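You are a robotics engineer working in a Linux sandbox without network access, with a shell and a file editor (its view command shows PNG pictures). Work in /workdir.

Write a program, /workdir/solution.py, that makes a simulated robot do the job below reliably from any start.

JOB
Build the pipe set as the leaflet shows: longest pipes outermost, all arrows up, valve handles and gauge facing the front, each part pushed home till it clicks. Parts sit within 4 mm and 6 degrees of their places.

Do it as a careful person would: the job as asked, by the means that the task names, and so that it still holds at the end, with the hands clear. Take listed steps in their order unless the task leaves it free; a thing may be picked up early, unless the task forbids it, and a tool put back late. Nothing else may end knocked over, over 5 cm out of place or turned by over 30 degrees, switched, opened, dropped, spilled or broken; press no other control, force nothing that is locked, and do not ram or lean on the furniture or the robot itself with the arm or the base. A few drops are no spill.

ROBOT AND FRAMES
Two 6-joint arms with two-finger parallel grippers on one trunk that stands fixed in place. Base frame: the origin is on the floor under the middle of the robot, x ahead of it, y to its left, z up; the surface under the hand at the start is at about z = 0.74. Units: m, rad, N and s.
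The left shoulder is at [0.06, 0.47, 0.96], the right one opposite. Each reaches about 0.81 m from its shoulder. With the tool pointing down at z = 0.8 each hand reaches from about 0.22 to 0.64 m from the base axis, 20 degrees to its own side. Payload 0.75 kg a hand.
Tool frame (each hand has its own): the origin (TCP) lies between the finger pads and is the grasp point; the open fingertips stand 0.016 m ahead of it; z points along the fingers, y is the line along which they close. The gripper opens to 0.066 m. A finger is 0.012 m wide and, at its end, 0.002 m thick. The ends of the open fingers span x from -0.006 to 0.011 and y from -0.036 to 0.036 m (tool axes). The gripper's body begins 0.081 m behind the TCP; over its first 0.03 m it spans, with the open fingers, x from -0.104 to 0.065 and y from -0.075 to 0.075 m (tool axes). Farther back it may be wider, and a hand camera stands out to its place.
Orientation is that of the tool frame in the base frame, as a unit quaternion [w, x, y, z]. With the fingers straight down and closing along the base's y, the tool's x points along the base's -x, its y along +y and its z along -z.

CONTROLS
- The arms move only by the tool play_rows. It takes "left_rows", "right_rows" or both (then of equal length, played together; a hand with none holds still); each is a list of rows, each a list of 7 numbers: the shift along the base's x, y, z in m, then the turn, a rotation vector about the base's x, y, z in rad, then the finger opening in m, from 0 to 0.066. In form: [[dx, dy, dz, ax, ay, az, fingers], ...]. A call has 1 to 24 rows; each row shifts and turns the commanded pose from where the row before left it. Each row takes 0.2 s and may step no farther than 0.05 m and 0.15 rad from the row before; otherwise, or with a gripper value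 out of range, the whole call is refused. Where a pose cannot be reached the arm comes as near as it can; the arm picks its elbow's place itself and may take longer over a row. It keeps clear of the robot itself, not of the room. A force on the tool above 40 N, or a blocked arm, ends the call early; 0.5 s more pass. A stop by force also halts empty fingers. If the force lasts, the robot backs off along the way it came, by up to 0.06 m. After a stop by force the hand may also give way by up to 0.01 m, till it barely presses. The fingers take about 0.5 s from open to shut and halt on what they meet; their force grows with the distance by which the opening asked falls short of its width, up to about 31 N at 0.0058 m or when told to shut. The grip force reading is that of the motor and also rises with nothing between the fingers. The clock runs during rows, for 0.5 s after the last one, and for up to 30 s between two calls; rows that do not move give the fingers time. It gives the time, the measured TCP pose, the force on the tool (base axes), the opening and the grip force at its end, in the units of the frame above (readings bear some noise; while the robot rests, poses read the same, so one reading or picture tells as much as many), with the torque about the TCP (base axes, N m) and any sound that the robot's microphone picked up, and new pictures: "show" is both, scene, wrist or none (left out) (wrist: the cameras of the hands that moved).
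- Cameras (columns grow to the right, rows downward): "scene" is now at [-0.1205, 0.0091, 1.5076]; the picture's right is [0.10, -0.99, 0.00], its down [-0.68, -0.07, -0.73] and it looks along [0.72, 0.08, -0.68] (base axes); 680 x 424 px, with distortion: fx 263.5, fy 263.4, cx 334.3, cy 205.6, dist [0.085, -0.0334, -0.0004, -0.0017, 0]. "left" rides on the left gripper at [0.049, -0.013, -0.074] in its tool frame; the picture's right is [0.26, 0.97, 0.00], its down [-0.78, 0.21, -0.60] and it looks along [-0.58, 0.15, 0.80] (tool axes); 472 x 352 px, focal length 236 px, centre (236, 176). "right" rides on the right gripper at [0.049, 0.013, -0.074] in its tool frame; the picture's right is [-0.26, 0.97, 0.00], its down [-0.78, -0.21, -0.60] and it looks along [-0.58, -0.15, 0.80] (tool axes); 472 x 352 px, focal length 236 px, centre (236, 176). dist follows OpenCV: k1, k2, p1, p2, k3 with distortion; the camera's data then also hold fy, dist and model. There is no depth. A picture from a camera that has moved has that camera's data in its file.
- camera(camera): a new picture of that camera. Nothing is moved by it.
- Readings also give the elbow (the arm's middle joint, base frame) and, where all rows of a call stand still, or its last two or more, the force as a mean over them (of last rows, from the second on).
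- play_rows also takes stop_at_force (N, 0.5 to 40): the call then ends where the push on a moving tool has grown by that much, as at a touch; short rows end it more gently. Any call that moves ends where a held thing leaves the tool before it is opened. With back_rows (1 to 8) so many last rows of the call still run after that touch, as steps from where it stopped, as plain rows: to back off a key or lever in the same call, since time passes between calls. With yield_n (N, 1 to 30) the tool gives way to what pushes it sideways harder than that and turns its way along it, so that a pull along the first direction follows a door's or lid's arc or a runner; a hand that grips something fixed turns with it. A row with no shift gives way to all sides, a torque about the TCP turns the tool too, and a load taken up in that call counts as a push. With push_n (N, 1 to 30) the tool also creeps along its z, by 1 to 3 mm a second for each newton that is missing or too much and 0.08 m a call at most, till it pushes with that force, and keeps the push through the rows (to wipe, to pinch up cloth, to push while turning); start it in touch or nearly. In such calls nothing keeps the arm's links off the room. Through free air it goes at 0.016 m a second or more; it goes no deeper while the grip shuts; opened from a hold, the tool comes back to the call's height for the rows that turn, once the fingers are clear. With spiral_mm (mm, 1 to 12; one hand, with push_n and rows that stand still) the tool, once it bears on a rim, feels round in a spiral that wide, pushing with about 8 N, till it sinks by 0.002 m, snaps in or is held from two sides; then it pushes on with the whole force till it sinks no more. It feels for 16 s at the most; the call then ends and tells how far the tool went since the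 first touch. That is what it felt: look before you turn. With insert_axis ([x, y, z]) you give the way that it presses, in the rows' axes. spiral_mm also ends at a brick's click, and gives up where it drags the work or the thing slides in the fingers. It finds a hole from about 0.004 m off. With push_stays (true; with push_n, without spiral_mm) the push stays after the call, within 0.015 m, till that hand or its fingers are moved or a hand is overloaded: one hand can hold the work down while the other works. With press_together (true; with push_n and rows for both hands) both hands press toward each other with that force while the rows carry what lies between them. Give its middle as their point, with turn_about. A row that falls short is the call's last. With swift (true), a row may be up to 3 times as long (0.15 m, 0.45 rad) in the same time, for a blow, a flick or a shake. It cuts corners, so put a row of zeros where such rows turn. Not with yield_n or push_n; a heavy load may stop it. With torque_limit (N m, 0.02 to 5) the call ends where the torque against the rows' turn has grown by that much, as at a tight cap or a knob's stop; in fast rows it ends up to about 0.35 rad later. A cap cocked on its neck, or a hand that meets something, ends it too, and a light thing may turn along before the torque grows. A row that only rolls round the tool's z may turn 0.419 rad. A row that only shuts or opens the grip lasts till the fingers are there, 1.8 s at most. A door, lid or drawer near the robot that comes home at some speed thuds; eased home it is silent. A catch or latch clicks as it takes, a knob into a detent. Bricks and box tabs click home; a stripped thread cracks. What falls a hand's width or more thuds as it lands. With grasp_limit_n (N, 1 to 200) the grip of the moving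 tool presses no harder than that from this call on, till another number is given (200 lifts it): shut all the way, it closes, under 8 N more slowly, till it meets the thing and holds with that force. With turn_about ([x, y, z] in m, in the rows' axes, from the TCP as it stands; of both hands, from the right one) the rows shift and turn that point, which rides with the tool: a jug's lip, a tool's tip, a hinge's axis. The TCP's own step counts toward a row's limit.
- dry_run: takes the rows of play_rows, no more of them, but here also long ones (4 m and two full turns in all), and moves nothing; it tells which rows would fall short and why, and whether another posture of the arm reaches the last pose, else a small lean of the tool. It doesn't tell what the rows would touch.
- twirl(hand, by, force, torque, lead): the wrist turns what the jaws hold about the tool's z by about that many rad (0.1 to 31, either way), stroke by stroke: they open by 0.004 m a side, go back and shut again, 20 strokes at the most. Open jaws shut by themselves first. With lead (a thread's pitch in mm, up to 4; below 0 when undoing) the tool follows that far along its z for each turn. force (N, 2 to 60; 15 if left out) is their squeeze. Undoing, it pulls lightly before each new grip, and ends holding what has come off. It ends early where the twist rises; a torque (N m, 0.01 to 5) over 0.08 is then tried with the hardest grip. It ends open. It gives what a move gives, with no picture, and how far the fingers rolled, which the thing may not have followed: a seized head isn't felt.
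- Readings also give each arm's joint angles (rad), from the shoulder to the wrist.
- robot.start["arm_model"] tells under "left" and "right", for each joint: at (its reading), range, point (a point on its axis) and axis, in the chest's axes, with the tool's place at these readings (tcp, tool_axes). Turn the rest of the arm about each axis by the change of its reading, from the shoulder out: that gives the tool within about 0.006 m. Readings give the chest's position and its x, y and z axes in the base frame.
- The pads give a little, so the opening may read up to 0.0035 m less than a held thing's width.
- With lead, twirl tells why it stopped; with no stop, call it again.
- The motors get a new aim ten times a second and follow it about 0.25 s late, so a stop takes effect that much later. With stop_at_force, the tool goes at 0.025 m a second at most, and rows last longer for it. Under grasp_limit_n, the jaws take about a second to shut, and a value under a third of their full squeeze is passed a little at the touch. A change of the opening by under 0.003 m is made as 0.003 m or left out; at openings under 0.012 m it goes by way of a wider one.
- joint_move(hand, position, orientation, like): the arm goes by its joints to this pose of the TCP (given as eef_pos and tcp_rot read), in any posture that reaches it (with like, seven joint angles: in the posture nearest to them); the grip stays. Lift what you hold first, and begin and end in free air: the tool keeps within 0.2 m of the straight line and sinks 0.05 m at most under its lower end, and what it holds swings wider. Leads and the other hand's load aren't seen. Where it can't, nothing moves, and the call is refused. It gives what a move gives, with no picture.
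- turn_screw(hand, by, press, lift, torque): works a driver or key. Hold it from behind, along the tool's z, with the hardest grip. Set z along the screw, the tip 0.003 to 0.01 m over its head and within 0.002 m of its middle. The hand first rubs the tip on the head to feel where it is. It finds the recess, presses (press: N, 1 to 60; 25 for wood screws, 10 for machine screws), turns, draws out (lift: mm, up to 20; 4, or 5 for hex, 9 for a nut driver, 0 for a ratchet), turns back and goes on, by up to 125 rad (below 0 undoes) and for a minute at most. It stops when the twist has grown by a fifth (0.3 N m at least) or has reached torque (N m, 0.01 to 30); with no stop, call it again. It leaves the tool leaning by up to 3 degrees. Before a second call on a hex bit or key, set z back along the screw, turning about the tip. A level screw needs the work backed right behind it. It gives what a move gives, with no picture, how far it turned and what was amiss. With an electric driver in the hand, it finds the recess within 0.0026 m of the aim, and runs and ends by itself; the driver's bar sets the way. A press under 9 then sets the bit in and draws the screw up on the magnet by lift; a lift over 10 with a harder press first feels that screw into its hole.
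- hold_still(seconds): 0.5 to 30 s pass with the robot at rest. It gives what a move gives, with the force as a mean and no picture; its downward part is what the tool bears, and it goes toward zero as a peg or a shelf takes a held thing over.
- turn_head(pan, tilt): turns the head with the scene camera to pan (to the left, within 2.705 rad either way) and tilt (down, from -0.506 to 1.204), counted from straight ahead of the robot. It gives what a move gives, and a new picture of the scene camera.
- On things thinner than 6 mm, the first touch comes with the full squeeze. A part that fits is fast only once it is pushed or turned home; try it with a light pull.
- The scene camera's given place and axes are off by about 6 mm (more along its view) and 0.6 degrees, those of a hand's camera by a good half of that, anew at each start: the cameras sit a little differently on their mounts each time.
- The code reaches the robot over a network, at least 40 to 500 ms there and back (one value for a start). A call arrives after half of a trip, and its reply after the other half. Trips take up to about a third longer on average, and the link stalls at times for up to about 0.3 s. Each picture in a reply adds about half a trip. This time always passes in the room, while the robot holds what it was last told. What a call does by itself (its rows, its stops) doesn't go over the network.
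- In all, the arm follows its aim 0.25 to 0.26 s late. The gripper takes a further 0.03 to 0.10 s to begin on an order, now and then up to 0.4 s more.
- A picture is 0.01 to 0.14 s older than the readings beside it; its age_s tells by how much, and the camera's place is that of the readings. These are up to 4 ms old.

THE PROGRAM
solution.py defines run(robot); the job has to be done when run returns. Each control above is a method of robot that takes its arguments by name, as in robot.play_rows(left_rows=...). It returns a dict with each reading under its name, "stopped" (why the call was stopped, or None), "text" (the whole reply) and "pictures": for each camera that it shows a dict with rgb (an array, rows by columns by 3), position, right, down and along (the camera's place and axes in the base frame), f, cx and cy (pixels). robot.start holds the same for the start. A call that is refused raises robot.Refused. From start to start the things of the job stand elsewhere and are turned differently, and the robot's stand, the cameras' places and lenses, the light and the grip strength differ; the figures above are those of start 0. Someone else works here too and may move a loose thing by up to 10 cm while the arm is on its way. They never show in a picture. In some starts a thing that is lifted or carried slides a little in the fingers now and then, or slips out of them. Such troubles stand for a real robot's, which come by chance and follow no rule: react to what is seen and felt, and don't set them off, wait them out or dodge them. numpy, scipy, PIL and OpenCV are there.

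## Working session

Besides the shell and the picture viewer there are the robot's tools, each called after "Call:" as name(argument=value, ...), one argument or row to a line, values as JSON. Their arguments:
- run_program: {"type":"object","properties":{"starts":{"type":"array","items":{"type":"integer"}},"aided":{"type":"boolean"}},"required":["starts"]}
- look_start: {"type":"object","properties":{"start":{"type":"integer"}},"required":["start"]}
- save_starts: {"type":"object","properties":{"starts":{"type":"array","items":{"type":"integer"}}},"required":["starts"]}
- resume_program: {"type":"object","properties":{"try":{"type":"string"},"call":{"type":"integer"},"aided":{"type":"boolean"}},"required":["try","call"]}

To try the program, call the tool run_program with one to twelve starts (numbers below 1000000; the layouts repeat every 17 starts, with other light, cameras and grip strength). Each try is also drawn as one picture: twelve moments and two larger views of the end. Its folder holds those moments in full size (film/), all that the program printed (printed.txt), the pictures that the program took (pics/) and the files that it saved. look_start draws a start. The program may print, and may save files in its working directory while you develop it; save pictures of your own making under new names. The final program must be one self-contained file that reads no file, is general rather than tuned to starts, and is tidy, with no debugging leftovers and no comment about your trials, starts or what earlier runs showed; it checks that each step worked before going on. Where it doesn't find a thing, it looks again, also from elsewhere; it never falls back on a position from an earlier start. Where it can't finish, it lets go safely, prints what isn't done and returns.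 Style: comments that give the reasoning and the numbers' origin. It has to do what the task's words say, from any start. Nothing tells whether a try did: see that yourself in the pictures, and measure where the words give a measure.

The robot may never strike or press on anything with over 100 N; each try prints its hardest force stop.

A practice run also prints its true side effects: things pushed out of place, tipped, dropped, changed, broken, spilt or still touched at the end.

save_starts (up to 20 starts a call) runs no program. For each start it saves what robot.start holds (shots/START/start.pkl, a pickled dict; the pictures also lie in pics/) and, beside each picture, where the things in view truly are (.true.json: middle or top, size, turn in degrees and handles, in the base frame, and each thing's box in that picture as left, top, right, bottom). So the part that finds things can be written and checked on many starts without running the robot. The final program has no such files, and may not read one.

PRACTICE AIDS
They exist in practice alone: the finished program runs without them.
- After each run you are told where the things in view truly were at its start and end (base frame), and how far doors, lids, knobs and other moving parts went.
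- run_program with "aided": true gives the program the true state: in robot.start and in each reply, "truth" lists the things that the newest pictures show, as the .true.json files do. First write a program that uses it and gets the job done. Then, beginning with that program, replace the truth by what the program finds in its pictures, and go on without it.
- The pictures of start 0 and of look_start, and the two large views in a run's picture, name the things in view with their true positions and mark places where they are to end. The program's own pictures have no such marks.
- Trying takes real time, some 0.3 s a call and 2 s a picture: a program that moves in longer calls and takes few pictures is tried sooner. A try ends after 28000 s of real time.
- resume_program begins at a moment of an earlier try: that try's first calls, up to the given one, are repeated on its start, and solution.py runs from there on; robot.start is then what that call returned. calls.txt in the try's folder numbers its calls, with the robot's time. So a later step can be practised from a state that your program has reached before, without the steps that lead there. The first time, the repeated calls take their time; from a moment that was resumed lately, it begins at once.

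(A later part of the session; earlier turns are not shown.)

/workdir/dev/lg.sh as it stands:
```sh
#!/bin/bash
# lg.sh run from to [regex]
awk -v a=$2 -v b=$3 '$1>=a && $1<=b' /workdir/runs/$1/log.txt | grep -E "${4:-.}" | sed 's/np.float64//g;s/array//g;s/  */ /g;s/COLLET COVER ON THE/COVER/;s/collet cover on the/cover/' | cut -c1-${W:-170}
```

```bash
cd /workdir/dev; W=190 ./lg.sh 030_start175 120 230 | grep -v "colour" | head -90
```

```text
 120 290s down 0 [-0.2 1.4 2. 0.3 0.1 0. ] [-3.2 2.7 4.7]
 121 291s heard snap
 121 291s push 13 [ 2.2 0.8 0.7 -0.2 -0. 0.2] [-2.9 2.6 18.7]
 125 296s measure (([-0.3, 0.7, 0.6, 0.3, -0.1, 0. ]), 0.66) (([ 0.6, 0. , -1.2, 0.2, 0.2, 0.2]), 0.73)
 125 296s support board [723. 999.] 0.72
 125 296s check [-0.2 1.1 0.6 0.3 -0.1 0. ]
 132 317s support long plastic pipe [148. 245.] 0.6
 132 317s way round long plastic pipe 10125.13 
 132 317s inspect 2 [-0.2 0.9 -0.2] [-0.1 0.1 0. ]
 132 317s LONG PLASTIC PIPE pick left 5.93 pitch 45 at [ 0. 0. 106.] q [ 0. 0.6 1.6 -1. 0.9 1.8]
 134 324s refit [ 1.3 -2.9 -1.9] [-0.6 -0.5 -0. ] [61. 47. 50. 35. 38. 56. 57. 23.] [106. 130.]
 134 324s support long plastic pipe [106. 130.] 0.81
 136 327s at [ 0.6 0.3 0.2 -0.1 -0. 0.2] [-8.3 0.2 2.6]
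 137 328s width 12.9 15.0 33.0
 139 331s refit [ 0.5 0.5 -0.3] [-0.2 2.5 0.2] [54. 24. 57. 41. 31. 54. 42. 33. 7. 19. 14. 23. 21. 21.] [106. 130.]
 139 331s risen -0.88
 139 331s LONG PLASTIC PIPE take_over right 5.1 pitch -76 at [-0. -0. 62.] q [0.8 0.8 1.5 1.7 1.1 1.4]
 141 338s refit [ 0.2 -0.1 -1.4] [ 0.4 -0.4 -0.4] [61. 23. 53. 47. 50. 55. 54. 28. 7. 19. 18. 20. 12. 20.] [104. 124.]
 144 346s refit [0.7 1.6 3.3] [-0.5 -0.8 0.2] [ 38. -21. 34. 36. 25. 5. 10. 13.] [ 86. 137.]
 144 346s support long plastic pipe [ 86. 137.] 0.62
 146 350s at [ 0.3 0. -0.3 -0. -0.3 0.2] [-6.8 -8.2 3.9]
 147 351s width 13.2 15.0 33.2
 151 356s refit [-0.4 -0.3 0.4] [ 0.1 -0.4 0.2] [ 31. 16. 31. -21. 3. 2. 19. 12. -20. -14. -5. 13. 5. 5.] [ 89. 165.]
 151 356s LONG PLASTIC PIPE seat right 1.12 pitch -61 at [ 0.3 -0.2 62.6] q [ 0.8 0.7 1.6 -1.5 0.8 -1. ]
 156 376s watch 0.87
 158 380s refit [ 32.1 -0. -18.3] [ -86.4 48.8 -149.9] [69. 52. 60. 2. 33. 66. 66. 74. -9. 4. 20. 43. 48. 41.] [170. 217.]
 158 380s measure (([ 0. , 0. , -0. , -0.1, -0.2, -0.1]), 0.66) (([ 0.5, 0.8, 0.9, -0.1, 0. , -0.1]), 0.8)
 158 380s support board [582. 738.] 0.79
 158 380s refit [ 0. 0. -0.] [0. 0. 0.] [96. 55. 94. -5. 74. 93. 89. 79. 28. 30. 40. 64. 56. 62.] [198. 292.]
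 158 380s support long plastic pipe [198. 292.] 0.68
 158 380s way round long plastic pipe 50378.45 
 158 380s miss [ 0.5 -0.8 196.3 0.1 -179.9 -0.7]
 158 380s TROUBLE the long plastic pipe is held another way than planned
 167 399s search 0 3 []
 167 399s found []
 167 399s LONG PLASTIC PIPE set_down right 6.49 pitch 0 at [-0.6 -0.4 92.4] q [ 0.8 0.5 1.9 -0. 0.7 -2.4]
 171 419s refit [-0.1 -0.2 -0. ] [-0. 0.1 -0. ] [95. 49. 92. 15. 57. 93. 64. 50. 34. 42. 44. 51. 44. 36.] [172. 220.]
 173 423s set down [-2.2 -1.6 1. -0.6 0.5 0.1] [3.7 2.3 5.1]
 182 441s support long plastic pipe [ 27. 357.] 0.08
 182 441s TROUBLE the long plastic pipe is not where it was
 189 459s search 0 3 [('long plastic pipe', ([ 19., 344.]))]
 189 459s way round long plastic pipe 5639.25 
 189 459s found [('long plastic pipe', ([ 357.8, -190.7, 751.6]))]
 194 477s support long plastic pipe [261. 314.] 0.83
 194 477s way round long plastic pipe 20737.42 
 194 477s inspect 2 [0.8 1.4 0.5] [ 0. -0. -0.1]
 194 477s LONG PLASTIC PIPE pick right 3.23 pitch 30 at [ 0.6 6. 65.5] q [ 0.6 0.8 1.4 0.3 1.3 -2.7]
 198 492s refit [ 2.3 -0.8 0.5] [-0. -0.3 0.1] [95. 91. 89. 91. 81. 89. 90. 58.] [156. 174.]
 198 492s support long plastic pipe [156. 174.] 0.89
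 200 496s at [-0.6 0.2 -0.4 -0.2 0. 0.1] [2.5 0.6 2.4]
 201 497s width 13.4 15.0 33.4
 203 499s refit [ 31.8 -0.8 -16.5] [ -90.3 16.5 -154.7] [ 41. 25. 47. 24. 16. 33. 19. 56. -16. -8. 4. 12. 24. 25.] [144. 194.]
 203 499s risen -2.96
 203 499s LONG PLASTIC PIPE set_down right 7.4 pitch 30 at [ 0. 8. 88.2] q [ 0.6 0.7 1.6 0.6 1.1 -2.1]
 205 508s refit [ 0.3 0.2 -0.4] [-0.2 -0.6 -0.3] [77. 55. 75. 63. 58. 72. 76. 43. 38. 36. 40. 49. 44. 38.] [144. 192.]
 207 511s set down [ 0.4 -0.6 -2.2 -0.3 -0.4 0.1] [-0.1 0. 11.4]
 216 528s support long plastic pipe [224. 260.] 0.86
 216 528s way round long plastic pipe 9726.11 
 216 528s inspect 2 [-31.7 24.8 -3.2] [ 1. 0.1 -175.5]
 216 528s LONG PLASTIC PIPE pick right 3.44 pitch 15 at [-0.3 6.8 85.8] q [ 0.6 0.6 1.8 0.4 0.8 -2.1]
 218 534s refit [-1. 2.1 -1.7] [0.4 0.5 0.1] [77. 73. 74. 74. 75. 72. 77. 38.] [145. 183.]
 218 534s support long plastic pipe [145. 183.] 0.79
 222 540s at [ 0.4 2.5 -1.3 0.2 -0.4 -0.1] [-0.8 -1.7 4.6]
 223 542s width 13.4 15.0 33.0
 225 544s refit [-0.9 -1.4 1.4] [0.2 2.5 0.7] [61. 26. 45. 59. 20. 57. 40. 19. -7. 0. 9. 16. 21. 16.] [111. 143.]
 225 544s risen -4.15
 225 544s LONG PLASTIC PIPE seat right 1.19 pitch -73 at [ 6.4 -2.1 87.4] q [0.3 0.7 1.8 1.9 0.9 0.7]
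 227 556s watch 0.9
 230 563s refit [-0.4 0.2 0.6] [-0.2 -0.6 -0.6] [ 40. -3. 36. 23. 1. 36. 11. 10. -19. -18. -9. -11. -2. -4.] [ 76. 101.]
 230 563s measure (([-0.1, 0.5, -1.3, -0.1, -1. , -0.4]), 0.69) (([ 0.2, 1.2, 0.7, 0.1, -0.1, -0. ]), 0.74)
 230 563s support board [668. 920.] 0.73
 230 563s refit [-0. 0. -0.] [-0. 0. -0.] [94. 64. 91. 16. 38. 91. -7. 20. 10. 12. 26. 21. 19. 18.] [181. 248.]
 230 563s support long plastic pipe [181. 248.] 0.73
 230 563s way round long plastic pipe 17168.56 
 230 563s miss [ 3.1 -1.3 38.1 -0.3 -2. -0.1]
```

```bash
cd /workdir/dev; cat s/pa_work.py
```

```text
# ----------------------------------------------------------------------------------------------
# Picking up, setting down and pushing home.
# ----------------------------------------------------------------------------------------------

BACK = pose(-STAND_OFF * Z)
IN_HAND = leave([2.5, 1, 2.5], [3, 5, 3])  # the pads centre a part, but it may slide and swing between them
BETWEEN_ARMS = leave(3, 1.5)               # how far the two arms differ on where a thing is
NEAR = 4 * MM                              # the last gap between a part and what it goes in
ROLLS = np.outer([-1, 1], [8, 16, 30, 45, 60]).ravel()  # degrees; a fit finds a handle from about 10 off, a dial from 5
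# A fitting clicks at 15 to 24 N, and the joints' friction takes up some of each push. The pads slide
# from about 20 N on, by 2 mm for each newton too many, so the steps are small there.
PUSHES, HARDEST_PUSH = (13, 17, *range(19, 32, 2), *range(34, 54, 4)), 31
FINGERTIP = np.array([8, 0, 16]) * MM  # the lowest corner of leaning fingers
PRESSING_OPENING = 13 * MM             # too wide for the tips to wedge in a bore, narrow enough for the plug's head


def foot(part):
    return part.pose()[:3, 3]


def miss(part):
    """How far the part's foot is from home, and how it is turned, in the axes of its seat."""
    return twist_between(np.eye(4), inv(part.base.pose() @ part.seat) @ part.pose())


def tool_at(part, gap):
    """The pose of the holding hand that has the part so far above its home."""
    return part.base.pose() @ pose(gap * Z) @ part.seat @ inv(part.local)


def confirm(thing, tallies):
    """Make sure that a fit has found enough of the edges of a thing and of what sits in it."""
    tally = sum(tally for t, tally in tallies.items() if thing in t.lineage())
    LOG('      support', thing.name, tally.round(), tally[0] / (tally[1] + 1))  #D
    if gone(tally):
        raise Trouble("the %s is not where it was" % thing.name)


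class Hands(World):
    def refit(self, views, part, freedom):
        """Fit a part from where it is thought to be and from around there, and keep the best.

        Each start has a handicap, in edge points. That of a roll or of a pipe's twin is high: where a
        handle, dial or end is hidden, what is known from earlier pictures should stand.
        """
        tried, before = [], part.local
        offsets = 2.4 * np.diag(freedom)[freedom >= leave(2, 4)]
        starts = [(before, 0), *((moved(before, offset, np.zeros(3)), 4) for offset in (*offsets, *-offsets))]
        if part.wings:
            starts += [(before @ pose(R=spin(2, roll * DEG)), min(4 + abs(roll), 20)) for roll in ROLLS]
        else:
            starts += [(before @ twin, 12 if part.shape.flip is None else 20) for twin in part.shape.twins]
        if part.parent in self.arms and not part.front:  # nothing stops a round part from sliding a long way
            starts += [(before @ pose(slide * MM * Z), 12) for slide in (-32, -22, -12, 12, 22, 32)]
        for start, handicap in starts:
            part.local = start
            tallies = fit(views, {part: freedom}, self.scene, 10, slack=dict.fromkeys(views, 0))
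            found, due = tallies[part]
            tried.append((found - 0.35 * due - handicap, part.local, tallies))
        _, part.local, tallies = max(tried, key=lambda t: t[0])
        LOG('    refit', (apply(part.local, part.middle) - apply(before, part.middle)) / MM, twist_between(before, part.local)[3:] / DEG, np.round([t[0] for t in tried]), tallies[part].round())  #D
        return tallies

    def inspect(self, part):
        """Look closely at a part that is not held: is it still there, and which way round is it?"""
        T = part.pose()
        # From the side, so that its outline tells most, and with the handle or dial in view.
        views = self.look_at(apply(T, part.shape.points[::len(part.shape.points) // 40]), 0.09 + part.shape.radius, 2,
                             lambda d: np.exp(-2 * (d @ T[:3, 2]) ** 2) * (1.3 - part.front * d @ T[:3, 1]) * (d[:, 2] > 0.25))
        if views:
            best_twin(views, part, self.scene, 8)
            confirm(part, fit(views, {part: self.freedom(part, 2, 3)}, self.scene, 4))
            if angle_between(T[:3, :3].ravel(), part.pose()[:3, :3].ravel()) > 0.3:
                part.clues = None
            turn_right_way(views, part, self.scene)
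            self.stand_straight(part)
            if miscoloured(views, part, self.scene):
                raise Trouble("the %s has been mistaken for another part" % part.name)
            LOG('    inspect', len(views), (part.centre() - apply(T, part.middle)) / MM, twist_between(T, part.pose())[3:] / DEG)  #D

    def grasp(self, part, move, freedom):
        """Shut the fingers on a part that rests. A last picture from the hand itself takes out the arm's own error."""
        arm = move.arm
        confirm(part, self.refit(self.pictures(arm), part, freedom))
        goal = part.pose() @ move.grip
        if norm(twist_between(arm.T, goal)[3:]) > 20 * DEG:  # then there may be no room for the hand
            raise Trouble("the %s lies another way than planned" % part.name)
        arm.way_out, arm.release = goal @ BACK, move.opening
        self.straight(arm, goal @ pose(-0.03 * Z))
        self.straight(arm, goal, speed=0.01)
        self.settle(arm, goal)
        LOG('      at', twist_between(arm.T, goal) / leave(1, 1), arm.force)  #D
        if norm(goal[:3, 3] - arm.T[:3, 3]) > 6 * MM:  # shut there, the fingertips would barely hold it
            raise Trouble("the fingers were stopped short of the " + part.name)
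        self.set_opening(arm, 0)
        LOG('      width', arm.width / MM, move.width / MM, arm.squeeze)  #D
        if abs(arm.width + 2 * MM - move.width) > 4 * MM:  # the pads give by about 2 mm
            raise Trouble("the fingers missed the " + part.name)
        arm.held, arm.hold, arm.fumbles = part, arm.width, 0
        part.parent, part.local = arm, inv(move.grip)

    def let_go(self, arm, parent, T):
        """Open the fingers and draw them back; the part is then in that thing, at that pose."""
        arm.held.attach(parent, T)
        arm.held, arm.way_out = None, arm.T @ BACK
        self.relax(arm)
        self.set_opening(arm, arm.release)
        self.back_off(arm)

    def back_off(self, arm):
        goal, arm.way_out = arm.way_out, None
        self.straight(arm, goal, speed=0.015)

    def look_in_hand(self, arm):
        self.refit(self.pictures(arm), arm.held, IN_HAND)

    def pick(self, part, move):
        arm = move.arm
        self.go(arm, joints_for(arm.side, move.place @ move.grip @ BACK), move.opening)
        self.grasp(part, move, self.freedom(part, 2, 1))
        height = part.centre()[2]
        arm.way_out = pose(move.rise * Z) @ arm.T
        self.back_off(arm)
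        self.look_in_hand(arm)
        risen = part.centre()[2] - height
        LOG('      risen', (risen - move.rise) / MM)  #D
        # One that stood upright and has lagged behind may still be in its hole, and would drag the holder along.
        if abs(move.place[2, 2]) > 0.9 and risen < move.rise - 12 * MM:
            self.straight(arm, pose(-risen * Z) @ arm.T, speed=0.005)
            self.let_go(arm, self.table, move.place)
            raise Trouble("the %s has slid in the fingers" % part.name)

    def take_over(self, part, move):
        arm, giver = move.arm, self.other(move.arm)
        self.go(giver, joints_for(giver.side, move.place @ inv(part.local)))
        self.look_in_hand(giver)
        self.go(arm, joints_for(arm.side, part.pose() @ move.grip @ BACK), move.opening, park=False)
        local = part.local
        part.attach(self.table)  # for the taker it is a thing that rests in the air
        try:
            self.grasp(part, move, BETWEEN_ARMS)
        except Trouble:
            # Of what the taker has seen only the roll is kept; the rest bears its own arm's error.
            roll = rotvec((inv(giver.T @ local) @ part.pose())[:3, :3])[2]
            part.parent, part.local = giver, local @ pose(R=spin(2, roll))
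            raise
        arm.way_out = None
        self.let_go(giver, arm, part.pose())
        self.look_in_hand(arm)

    def set_down(self, part, move):
        arm, part.local = move.arm, inv(move.grip)
        self.go(arm, joints_for(arm.side, pose(LIFT * Z) @ move.place @ move.grip))
        self.look_in_hand(arm)
        goal = move.place @ inv(part.local)
        arm.way_out = arm.T
        self.straight(arm, pose(0.01 * Z) @ goal)
        # The joints are soft, so a touch shows as the hand staying above its aim.
        for depth in np.arange(4, 24, 4) * MM:
            self.straight(arm, pose(-depth * Z) @ goal, speed=0.004)
            LOG('    set down', twist_between(arm.T, goal) / leave(1, 1), arm.force)  #D
            if arm.T[2, 3] > goal[2, 3] - depth + 2 * MM:
                return self.let_go(arm, self.table, move.place)
        raise Trouble("the %s did not touch the table" % part.name)

    def watch(self, arm, part):
        """Bring the other hand's camera to see the joint from another side. Gives the arms that look."""
        other, T = self.other(arm), part.pose()
        points = apply(T, np.vstack([part.shape.points[::len(part.shape.points) // 12],
                                     *(8 * MM * ring(1, 1) + z * Z for z in (0, -HOVER, -HOVER - 0.015))]))
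        own = unit(apply(arm.T, arm.camera()[:3, 3]) - part.centre())
        # A hard push aims 3 cm beyond home, and the robot refuses an aim that is in the other arm.
        descent = joints_for(arm.side, pose(-np.linspace(0, part.travel + HOVER + 0.03, 4)[:, None] * Z) @ arm.T)

        def liking(d):
            across = 1.05 - (unit(d * [1, 1, 0]) @ unit(own * [1, 1, 0])) ** 2
            roll = np.clip(part.roll_sight(own @ T[:3, :3]) + part.roll_sight(d @ T[:3, :3]), 0.03, 0.6)
            return across * roll * np.exp(-((d[:, 2] - 0.3) / 0.45) ** 2) * (1.6 - part.front * d @ T[:3, 1])

        q, seen = self.viewpoint(other, points, 0.13, liking, descent)
        LOG('    watch', seen)  #D
        if seen < 0.3:
            return [arm]
        self.go(other, q, park=False)
        return [arm, other]

    def measure(self, views, part, freedom, board_shift):
        """Fit the part and what it goes in. The first camera is taken as right, so its arm's error drops out."""
        board = part.base.lineage()[-2]
        free = {part: freedom, part.base: leave(0.4, 0.5), board: leave([1, 1, 0.7], [0.1, 0.1, 0.25]) * board_shift}
        before = {t: t.local for t in free}  #D
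        tallies = fit(views, free, self.scene, 10, slack=dict(zip(views, (0, leave(2.5, 0.4)))))
        LOG('    measure', *[(np.r_[apply(t.local, t.middle) - apply(b, t.middle), twist_between(b, t.local)[3:]] / leave(1, 1), round(support(tallies[t]), 2)) for t, b in before.items()])  #D
        confirm(board, tallies)
        return tallies

    def line_up(self, arms, part):
        """From hovering over the seat, come down to a small gap, in line with it."""
        views = self.pictures(*arms)
        self.refit(views[:1], part, IN_HAND)
        self.measure(views, part, IN_HAND, 3)
        confirm(part, self.refit(views, part, IN_HAND))
        turn_right_way(views, part, self.scene)
        LOG('    miss', miss(part) / leave(1, 1))  #D
        if norm(miss(part)[3:]) > 25 * DEG:
            raise Trouble("the %s is held another way than planned" % part.name)
        for _ in range(4):
            # Coming down to the gap leaves the joints' friction as it will be on the way in.
            self.straight(arms[0], tool_at(part, part.travel + 0.012), tool_at(part, part.travel + NEAR), speed=0.005)
            self.measure(self.pictures(*arms), part, IN_HAND, 1.5)
            LOG('    miss', miss(part) / leave(1, 1))  #D
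            if norm(miss(part)[:2]) < 1.1 * MM and norm(miss(part)[3:]) < 1.5 * DEG:
                break

    def lower(self, arm, part):
        """Go down by stages. A socket's rim is met at once and a cover's lip 12 mm later, so check after each."""
        def down_to(gap):
            self.play({arm: arm.rows_along(paced(arm.side, arm.line(tool_at(part, gap)), 0.005))})
            LOG('    down', round(gap / MM), miss(part) / leave(1, 1), arm.force)  #D
            return miss(part)[2]

        circles = spin(2, np.arange(24) * 50 * DEG)[..., 0] * np.linspace(1, 4, 24)[:, None] - 4 * Z
        for aim, needed in part.travel - np.array([(9, 4), (22, 15 if part.travel > DEPTH * MM else 10)]) * MM:
            wiggles = 0
            while down_to(aim) > needed:
                if wiggles == 2:
                    raise Trouble("the %s caught on the rim" % part.name)
                # Widening circles with a light touch let it slip in.
                self.play({arm: arm.rows_along(joints_for(arm.side, pose(circles * MM) @ tool_at(part, miss(part)[2])))})
                LOG('    wiggled', miss(part) / leave(1, 1), arm.force)  #D
                wiggles += 1
        down_to(0)

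    def push(self, arm, home, point):
        """Push down on a point, harder each time, till the click. Well beyond home it is the pads that slide.

        Tells whether something bore the push.
        """
        q, borne = joints_for(arm.side, home), 0
        for force in PUSHES:
            if self.clicked or norm(arm.force) > HARDEST_PUSH or arm.T[2, 3] < home[2, 3] - 5 * MM:
                break
            self.play({arm: arm.rows_along([q] * 3, arm.give(-force * Z, point=point))})
            borne = max(borne, arm.force[2])
            LOG('    push', force, twist_between(home, arm.T) / leave(1, 1), arm.force)  #D
        return borne > PUSHES[0]

    def press(self, arm, part):
        """Push a part home with the fingertips on its top, which takes more than the pads' friction does."""
        crown, n = apply(part.pose(), part.crown), 1500
        R = tool_axes(RNG.uniform(-np.pi, np.pi, n), RNG.uniform(0, 1.2, n))
        T = pose(crown - R @ FINGERTIP, R)
        Q = joints_for(arm.side, T)
        costs = awkwardness(Q, T) + norm((Q - arm.q) * JOINT_LEVERS)
        some, fingers = np.argsort(costs)[:200], np.full(200, PRESSING_OPENING)
        costs = costs[some] + tightness(self.space(arm, [part], []), T[some], fingers, fingers, np.full(200, 2 * HOVER))
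        if np.isfinite(costs.min()):
            touch = T[some[costs.argmin()]]
            LOG('    press', costs.min(), joints_for(arm.side, touch))  #D
            self.go(arm, joints_for(arm.side, pose(2 * HOVER * Z) @ touch), arm.opening)
            self.set_opening(arm, PRESSING_OPENING)
            arm.way_out = arm.T
            self.straight(arm, pose(NEAR * Z) @ touch, speed=0.01)
            self.push(arm, touch, crown)
            self.back_off(arm)
            self.set_opening(arm, arm.release)

    def seat(self, part, move):
        arm, part.local = move.arm, inv(move.grip)
        self.go(arm, joints_for(arm.side, tool_at(part, part.travel + HOVER)))
< truncated lines 271-295 >
...art.name)

    def recover(self):
        """Find out what the hands still hold, and get them out of tight spots."""
        for arm in self.arms:
            if arm.has_lost:
                part, arm.held, self.focus = arm.held, None, arm.held.centre()
                part.parent, part.local = self.table, None
        for arm in self.arms:
            if not arm.held and arm.opening <= PRESSING_OPENING:
                self.set_opening(arm, max(arm.release, arm.width + 0.012))
            if arm.way_out is not None:
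                self.back_off(arm)


# ----------------------------------------------------------------------------------------------
# Deciding what to do next.
# ----------------------------------------------------------------------------------------------

HARD = 2.8             # a pick that costs more has little room for the hand, or is at the end of the arm's reach
COVER_LEAN = 46 * DEG  # fingers that are more level cannot take a cover from the table
SOCKET_REACH = 0.67    # about as far from a shoulder as such fingers get
SLIDE = leave([200, 200, 0], [0, 0, 25])


class Fitter(Hands):
    def __init__(self, robot):
        self.board, holders, self.parts = pipe_set()
        super().__init__(robot, [self.board, *holders, *self.parts])
        self.unsure = False  # whether the scene has to be looked at again before going on
        self.cleared = []    # the pairs of a part and a neighbour that has been moved for its sake
        self.board_steps = 0

    @property
    def loose(self):
        return [part for part in self.parts if part.parent is self.table and part.local is not None]

    @contextmanager
    def supposing(self, places):
        """For the time being, have things in other places: {thing: (parent, pose there)}."""
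        before = {thing: (thing.parent, thing.local) for thing in places}
        try:
            for thing, place in places.items():
                thing.parent, thing.local = place
            yield
        finally:
            for thing, place in before.items():
                thing.parent, thing.local = place

    def free_spots(self, part):
        """Places on the near side of the table with room for a part and a hand, well spread."""
        points = np.vstack([self.strange, *(apply(t.pose(), t.shape.points[::3]) for t in self.scene if t is not part)])
        grid = np.mgrid[0.27:0.48:0.02, -0.45:0.45:0.02].reshape(2, -1).T
        # The table's edge gets a wider berth than things do, as a part may roll.
        gap = np.minimum(tree_of(points[:, :2]).query(grid)[0], grid[:, 0] - self.edge - 0.025)
        gap -= norm(part.shape.points[:, :2]).max()
        worth, spots = np.where(gap > 0.02, np.minimum(gap, 0.07) - 0.08 * abs(grid[:, 1]) + 1, 0), []
        while worth.any() and len(spots) < 10:
            spots.append(grid[worth.argmax()])
            worth[norm(grid - spots[-1]) < 0.08] = 0
        return spots

    def rise(self, part):
        """How far a part must be lifted to come free; one that has dropped onto its seat has the farthest to go."""
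        on_seat = norm(miss(part)[:2]) < 0.01 and abs(miss(part)[2]) < part.travel
        return max(LIFT, on_seat * (part.travel + HOVER - miss(part)[2]))

    def next_move(self, part, aside, daring=0):
        # Straight to its seat if that is easy; else by way of standing it up; else by way of laying it down, too.
        turns = spin(2, TURNS[::3])
        standing, lying = turns if part.front else turns[:1], turns @ spin(0, np.resize([-1, 1], 8) * np.pi / 2)
        stages = [(ways, part.shape.points) for ways in ([], standing, lying)]
        table = self.table.local
        if part.parent in self.arms:
            table = pose(3 * MM * Z) @ table  # fingertips that touch down that much before the part do no harm
            # Whatever the grip, fingers that point down can let go just over the table.
            tip = apply(inv(part.local), FINGERTIP)
            stages.append((tool_axes(TURNS[::3], 0) @ part.local[:3, :3], np.vstack([part.shape.points, tip])))
        for brush in np.array([0, 2, 4, 6]) * MM:
            spaces = [self.space(arm, [part], [], brush) for arm in self.arms]
            rests = [part.pose(), part.base.pose() @ part.seat]
            for ways, points in stages[aside:]:
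                for spot, R in itertools.product(self.free_spots(part) if len(ways) else [], ways):
                    rests.append(table @ pose(np.r_[spot - R[:2] @ part.middle, -(points @ R[2]).min()], R))
                rises = np.r_[self.rise(part), part.travel + HOVER, [LIFT] * (len(rests) - 2)]
                planner = Planner(spaces, part, np.array(rests), rises, daring)
                if not planner.holder and np.isinf(planner.picking_cost()):
                    break
                move = planner.best_move(aside)
                if move.cost < (np.inf if len(ways) else SET_DOWN_COST + 3):
                    LOG('    brush', brush / MM) if brush else 0  #D
                    return move
        raise Trouble("neither hand can take the %s to its place" % part.name)

    def difficulty(self, part, without=(), margin=0, lean=np.pi):
        """What it costs to pick the part up, were those things not there; up to twice what counts as hard."""
        spaces = [self.space(arm, [part, *without], [], -margin) for arm in self.arms]
        return min(Planner(spaces, part, np.array([part.pose()] * 2), np.full(2, self.rise(part))).picking_cost(lean), 2 * HARD)

    def covers_difficulty(self):
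        """What it costs to put the covers on the long pipes, which of all steps needs the board nearest."""
        with self.supposing({part: (part.base, part.seat) for part in self.parts[:8]}):
            return max(self.difficulty(cover, self.loose, lean=COVER_LEAN) for cover in self.parts[6:8])

    def in_the_way(self, part):
        """A loose neighbour that makes it hard to pick the part up, and is itself easier to take."""
        cost = self.difficulty(part)
        for other in sorted(self.loose, key=lambda p: norm(p.centre() - part.centre()))[1:4] if cost > HARD else ():
            if (part, other) not in self.cleared and max(self.difficulty(part, [other]), self.difficulty(other)) < cost - 1:
                self.cleared.append((part, other))
                return other

    def better_board_place(self):
        """Where the board should go if a socket is out of reach or it bars the way to a part.

        Gives that pose, or None if it may stay, and the loose parts that are in its way.
        """
        board, now = self.board, self.board.pose()
        barred = [part for part in self.loose if self.difficulty(part, self.loose) > 1.8 * HARD
                  and self.difficulty(part, [*self.loose, board]) < 1.8 * HARD]
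        twists = np.vstack([np.zeros(6), RNG.uniform(-1, 1, (4000, 6)) * RNG.uniform(0, 1, (4000, 1)) * SLIDE])
        places = moved(now, twists, now[:3, 3])
        sockets = apply(places, [part.seat[:3, 3] for part in self.parts if part.base is board])
        reach = np.min([norm((sockets - shoulder)[..., :2]) for shoulder in SHOULDER.values()], 0).max(1)
        if not barred and reach[0] < SOCKET_REACH + 0.02 and self.covers_difficulty() < 0.7 * HARD:
            return None, []
        others = {t: apply(t.pose(), t.shape.points) for t in self.scene if board not in t.lineage()} | {None: self.strange}
        outlines = [p[thinned(p * [1, 1, 0], 8 * MM)] for p in others.values()]

        def gaps(twist):
            """The gap between the board, moved by that much, and each other thing, seen from above."""
            back = inv(moved(now, twist, now[:3, 3]))
            return np.array([(abs(apply(back, p)[:, :2]) - BOARD_HALF).max(1).min(initial=1) for p in outlines])

        least, tried = np.minimum(gaps(twists[0]) - MM, 8 * MM), []
        overhang = self.edge + 0.06 - sockets[..., 0].min(1)  # the board reaches about that far beyond its sockets
        costs = 100 * np.maximum([reach - SOCKET_REACH, overhang], 0).sum(0) + norm(twists * [8, 8, 0, 0, 0, 2])
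        for k in np.argsort(costs + bool(barred) * RNG.uniform(0, 3, len(costs)) * (costs > costs[0])):
            sweep = np.array([gaps(share * twists[k]) for share in (0.25, 0.5, 0.75, 1)])
            struck = (sweep < least).any(0)
            in_way = list(itertools.compress(others, struck))
            if set(in_way) <= set(self.loose) - set(barred):
                with self.supposing({board: (None, places[k])}):
                    picks = sum(self.difficulty(part, self.loose, 6 * MM) for part in barred)  # it won't land exactly
                    picks += self.covers_difficulty()
                tried.append((costs[k] + picks + np.exp(-sweep[-1, ~struck] / 0.015).sum() + len(in_way), k, in_way))
            if len(tried) > 80:
                break
        _, k, in_way = min(tried)
        LOG('  board', [p.name for p in barred], reach[0], np.array([t[0] for t in sorted(tried)[:4]]), twists[k] / leave(1, 1), reach[k], [p.name for p in in_way])  #D
        return places[k] if k else None, in_way

    def slide_board(self, goal):
        """Draw the board over the table by one of its inner sockets."""
        board, self.focus = self.board, self.board.centre()
        spaces = [self.space(arm, [board], []) for arm in self.arms]
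        move = Planner(spaces, board, np.array([board.pose(), goal, goal]), np.zeros(3)).best_move(aside=True)
        if np.isinf(move.cost):
            raise Trouble("neither hand can slide the board")
        arm = move.arm
        LOG('BOARD slide', arm.side, move.cost)  #D
        self.go(arm, joints_for(arm.side, move.place @ move.grip @ BACK), move.opening)
        self.grasp(board, move, RESTING)
        try:
            self.straight(arm, goal @ move.grip, speed=0.008)
            LOG('    slid', twist_between(arm.T, goal @ move.grip) / leave(1, 1), arm.force)  #D
        finally:
            self.let_go(arm, self.table, board.pose())
        self.unsure, self.focus = True, board.centre()

    def put_straight(self):
        """Undo what the last fit bent to suit one arm."""
        T = self.board.local
        self.board.local = pose(T[:3, 3] * [1, 1, 0], spin(2, np.arctan2(T[1, 0], T[0, 0])))
        for done in (part for part in self.parts if part.parent is part.base):
            done.local = done.seat
        for part in self.loose:
            self.stand_straight(part)

    def persist(self, step, *details):
        """Repeat a step till it tells that it is done. It is given the number of troubles that it has had."""
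        troubles = 0
        for _ in range(30):
            try:
                if self.board.local is not None:
                    self.put_straight()
                CHECK(self)  #D
                if self.unsure and self.scene:
                    self.recover()
                    self.search(self.focus)
                self.unsure = False
                if step(troubles, *details):
                    return
            except Trouble as trouble:
                LOG('TROUBLE', trouble)  #D
                self.unsure, troubles = True, troubles + 1
                for arm in self.arms:
                    arm.fumbles += 1
                if troubles > 7:
                    raise
                print("Looking again: %s." % trouble)
        raise Trouble("the work goes round in circles")

    def begin(self, troubles):
        """Survey the table; what is not found then is searched for."""
        if not self.scene:
            self.take_in(self.survey())
        self.unsure = len(self.scene) < len(self.things)
        return not self.unsure

    def put_aside(self, part):
        """Move a part to a free spot. That is only meant to help, so the work goes on if it has to stay."""
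        try:
            self.persist(self.advance, part, True)
        except Trouble:
            if part.parent is not self.table:
                raise

    def place_board(self, troubles):
        """One step of bringing the board to where it leaves room and is within reach. After six it stays as it is."""
        goal, in_way = self.better_board_place()
        self.board_steps += 1
        if goal is None or self.board_steps > 6:
            return True
        for part in in_way:
            self.put_aside(part)
        if not in_way:
            self.slide_board(goal)
        return False

    def sort_out(self):
        """Before anything is built, see to it that each part can be taken when its turn comes."""
        # Of two covers of one colour, the one nearer to the outer pipe goes there.
        for inner, outer in itertools.combinations(self.parts, 2):
            if inner.shape is outer.shape:
                with self.supposing({outer.base: (self.board, outer.base.seat)}):
                    if norm(inner.centre() - outer.base.centre()) < norm(outer.centre() - outer.base.centre()):
                        inner.local, outer.local = outer.local, inner.local
        for k, part in enumerate(self.parts):
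            with self.supposing({done: (done.base, done.seat) for done in self.parts[:k]}):
                later = self.difficulty(part, self.loose)
            if later > HARD and self.difficulty(part, self.loose) < later - 0.5:
                self.put_aside(part)

    def advance(self, troubles, part, aside=False):
        """One move of a part towards its seat, or aside to a free spot. Tells whether it has got there."""
        if part.parent is part.base:
            return True
        if part.parent is self.table:
            self.focus = part.centre()
            self.inspect(part)
            neighbour = not aside and self.in_the_way(part)
            if neighbour:
                self.put_aside(neighbour)
                return False
        # A grip that has failed twice is given up: the part is set down and taken anew.
        move = self.next_move(part, aside or part.parent in self.arms and part.parent.fumbles == 2, 0.4 * troubles)
        T = move.place @ move.grip  #D
        LOG(part.name.upper(), 'ASIDE' * aside, move.kind, move.arm.side, move.cost, 'pitch', round(np.degrees(np.arctan2(-T[2, 0], -T[2, 2]))), 'at', apply(move.grip, [.003, 0, .004]) / MM, 'q', joints_for(move.arm.side, T))  #D
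        self.focus = move.place[:3, 3]
        getattr(self, move.kind)(part, move)
        return aside and move.kind == "set_down"

    def build(self):
        self.persist(self.begin)
        self.persist(self.place_board)
        self.sort_out()
        for part in self.parts:
            self.persist(self.advance, part)

    def withdraw(self):
        """Put down what is still held, and take both hands away from the work."""
        for arm in 4 * self.arms:  # a round that finds nothing left to do moves nothing
            with suppress(Trouble):
                self.recover()
                if arm.held:
                    self.set_down(arm.held, self.next_move(arm.held, aside=True))
                self.park(arm)
```

```bash
cd /workdir/dev; cat tr.py; python3 tr.py 030_start175 "long plastic" 128 235 | cut -c1-220 | head -50; grep -n "twin" s/*.py | cut -c1-200
```

```text
"""tr.py run name from to: truth of a thing call by call"""
import hook,sys,re
L=hook.readlog('/workdir/runs/'+sys.argv[1]);last={}
for x in L:
  if int(sys.argv[3])<=x[0]<=int(sys.argv[4]):
    for t in x[3].get('truth') or []:
        if re.search(sys.argv[2],t['name']):
            s=(t['centre'],t['yaw'],t['tilt'])
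            if s!=last.get(t['name']): print(x[0],t['name'][:12],*s,x[3].get('heard') or '')
            last[t['name']]=s
128 long plastic [0.565, 0.366, 0.804] -112.0 0 
137 long plastic [0.565, 0.365, 0.804] -112.0 0 
138 long plastic [0.567, 0.365, 0.838] -112.0 0 
139 long plastic [0.567, 0.365, 0.839] -112.0 0 
140 long plastic [0.326, 0.057, 0.894] -108.0 35 
142 long plastic [0.326, 0.058, 0.893] -108.0 35 
143 long plastic [0.326, 0.058, 0.892] -108.0 35 
145 long plastic [0.325, 0.058, 0.892] -108.0 35 
147 long plastic [0.325, 0.058, 0.892] -108.0 36 
148 long plastic [0.324, 0.059, 0.892] -108.0 36 
150 long plastic [0.325, 0.059, 0.893] -108.0 36 
152 long plastic [0.325, 0.06, 0.893] -108.0 36 
154 long plastic [0.32, -0.026, 0.844] -37.0 52 
155 long plastic [0.469, -0.112, 0.936] 111.0 44 
156 long plastic [0.546, -0.15, 0.888] 144.0 0 
157 long plastic [0.546, -0.151, 0.887] 144.0 0 
159 long plastic [0.546, -0.151, 0.886] 144.0 0 
160 long plastic [0.48, -0.321, 0.975] 87.0 49 
161 long plastic [0.337, -0.364, 1.032] -38.0 75 
162 long plastic [0.337, -0.364, 1.031] -38.0 75 
164 long plastic [0.336, -0.364, 1.031] -38.0 75 
168 long plastic [0.336, -0.365, 1.031] -38.0 75 
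169 long plastic [0.374, -0.265, 0.925] 63.0 63 
170 long plastic [0.354, -0.186, 0.793] 134.0 61 
172 long plastic [0.355, -0.185, 0.771] 130.0 65 
173 long plastic [0.356, -0.184, 0.759] 110.0 79 
174 long plastic [0.355, -0.185, 0.759] 110.0 79 
175 long plastic [0.355, -0.186, 0.747] 91.0 90 
202 long plastic [0.355, -0.186, 0.78] 91.0 90 
204 long plastic [0.358, -0.157, 0.785] 46.0 91 
206 long plastic [0.358, -0.157, 0.761] 45.0 90 
207 long plastic [0.358, -0.157, 0.753] 37.0 96 
208 long plastic [0.358, -0.157, 0.754] 37.0 96 
209 long plastic [0.354, -0.159, 0.747] -130.0 90 
223 long plastic [0.354, -0.16, 0.748] -132.0 89 
224 long plastic [0.355, -0.159, 0.779] -131.0 90 
225 long plastic [0.355, -0.159, 0.78] -131.0 90 
226 long plastic [0.533, -0.162, 0.893] -71.0 85 
227 long plastic [0.546, -0.152, 0.887] -101.0 2 
228 long plastic [0.545, -0.152, 0.886] -101.0 2 
229 long plastic [0.545, -0.152, 0.885] -101.0 2 
230 long plastic [0.544, -0.152, 0.885] -101.0 2 
231 long plastic [0.546, -0.151, 0.878] -101.0 0 
232 long plastic [0.546, -0.151, 0.877] -101.0 0 
233 long plastic [0.546, -0.151, 0.867] -102.0 1 
234 long plastic [0.546, -0.151, 0.853] -102.0 1 
235 long plastic [0.546, -0.151, 0.848] -101.0 1 
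s/p2_shapes.py:150:    def __init__(self, solids, twins=(), flip=None, signs=None):
s/p2_shapes.py:157:        self.twins = [self.turned(turn) for turn in twins]
s/p6_find.py:216:def best_twin(views, thing, scene, reach=6):
s/p6_find.py:217:    """Fit the thing as it is, as each of its twins and upright, and keep the best."""
s/p6_find.py:218:    starts, tried = [thing.local @ twin for twin in (np.eye(4), *thing.shape.twins)], []
s/p6_find.py:251:            best_twin([views[k] for k in pictures], thing, known, 12 if flat else 6)
s/pa_work.py:43:        Each start has a handicap, in edge points. That of a roll or of a pipe's twin is high: where a
s/pa_work.py:52:            starts += [(before @ twin, 12 if part.shape.flip is None else 20) for twin in part.shape.twins]
s/pa_work.py:71:            best_twin(views, part, self.scene, 8)
s/pb_job.py:20:        shape.twins = [pose((length - TAPE.sum()) * MM * Z) @ shape.flip]
```

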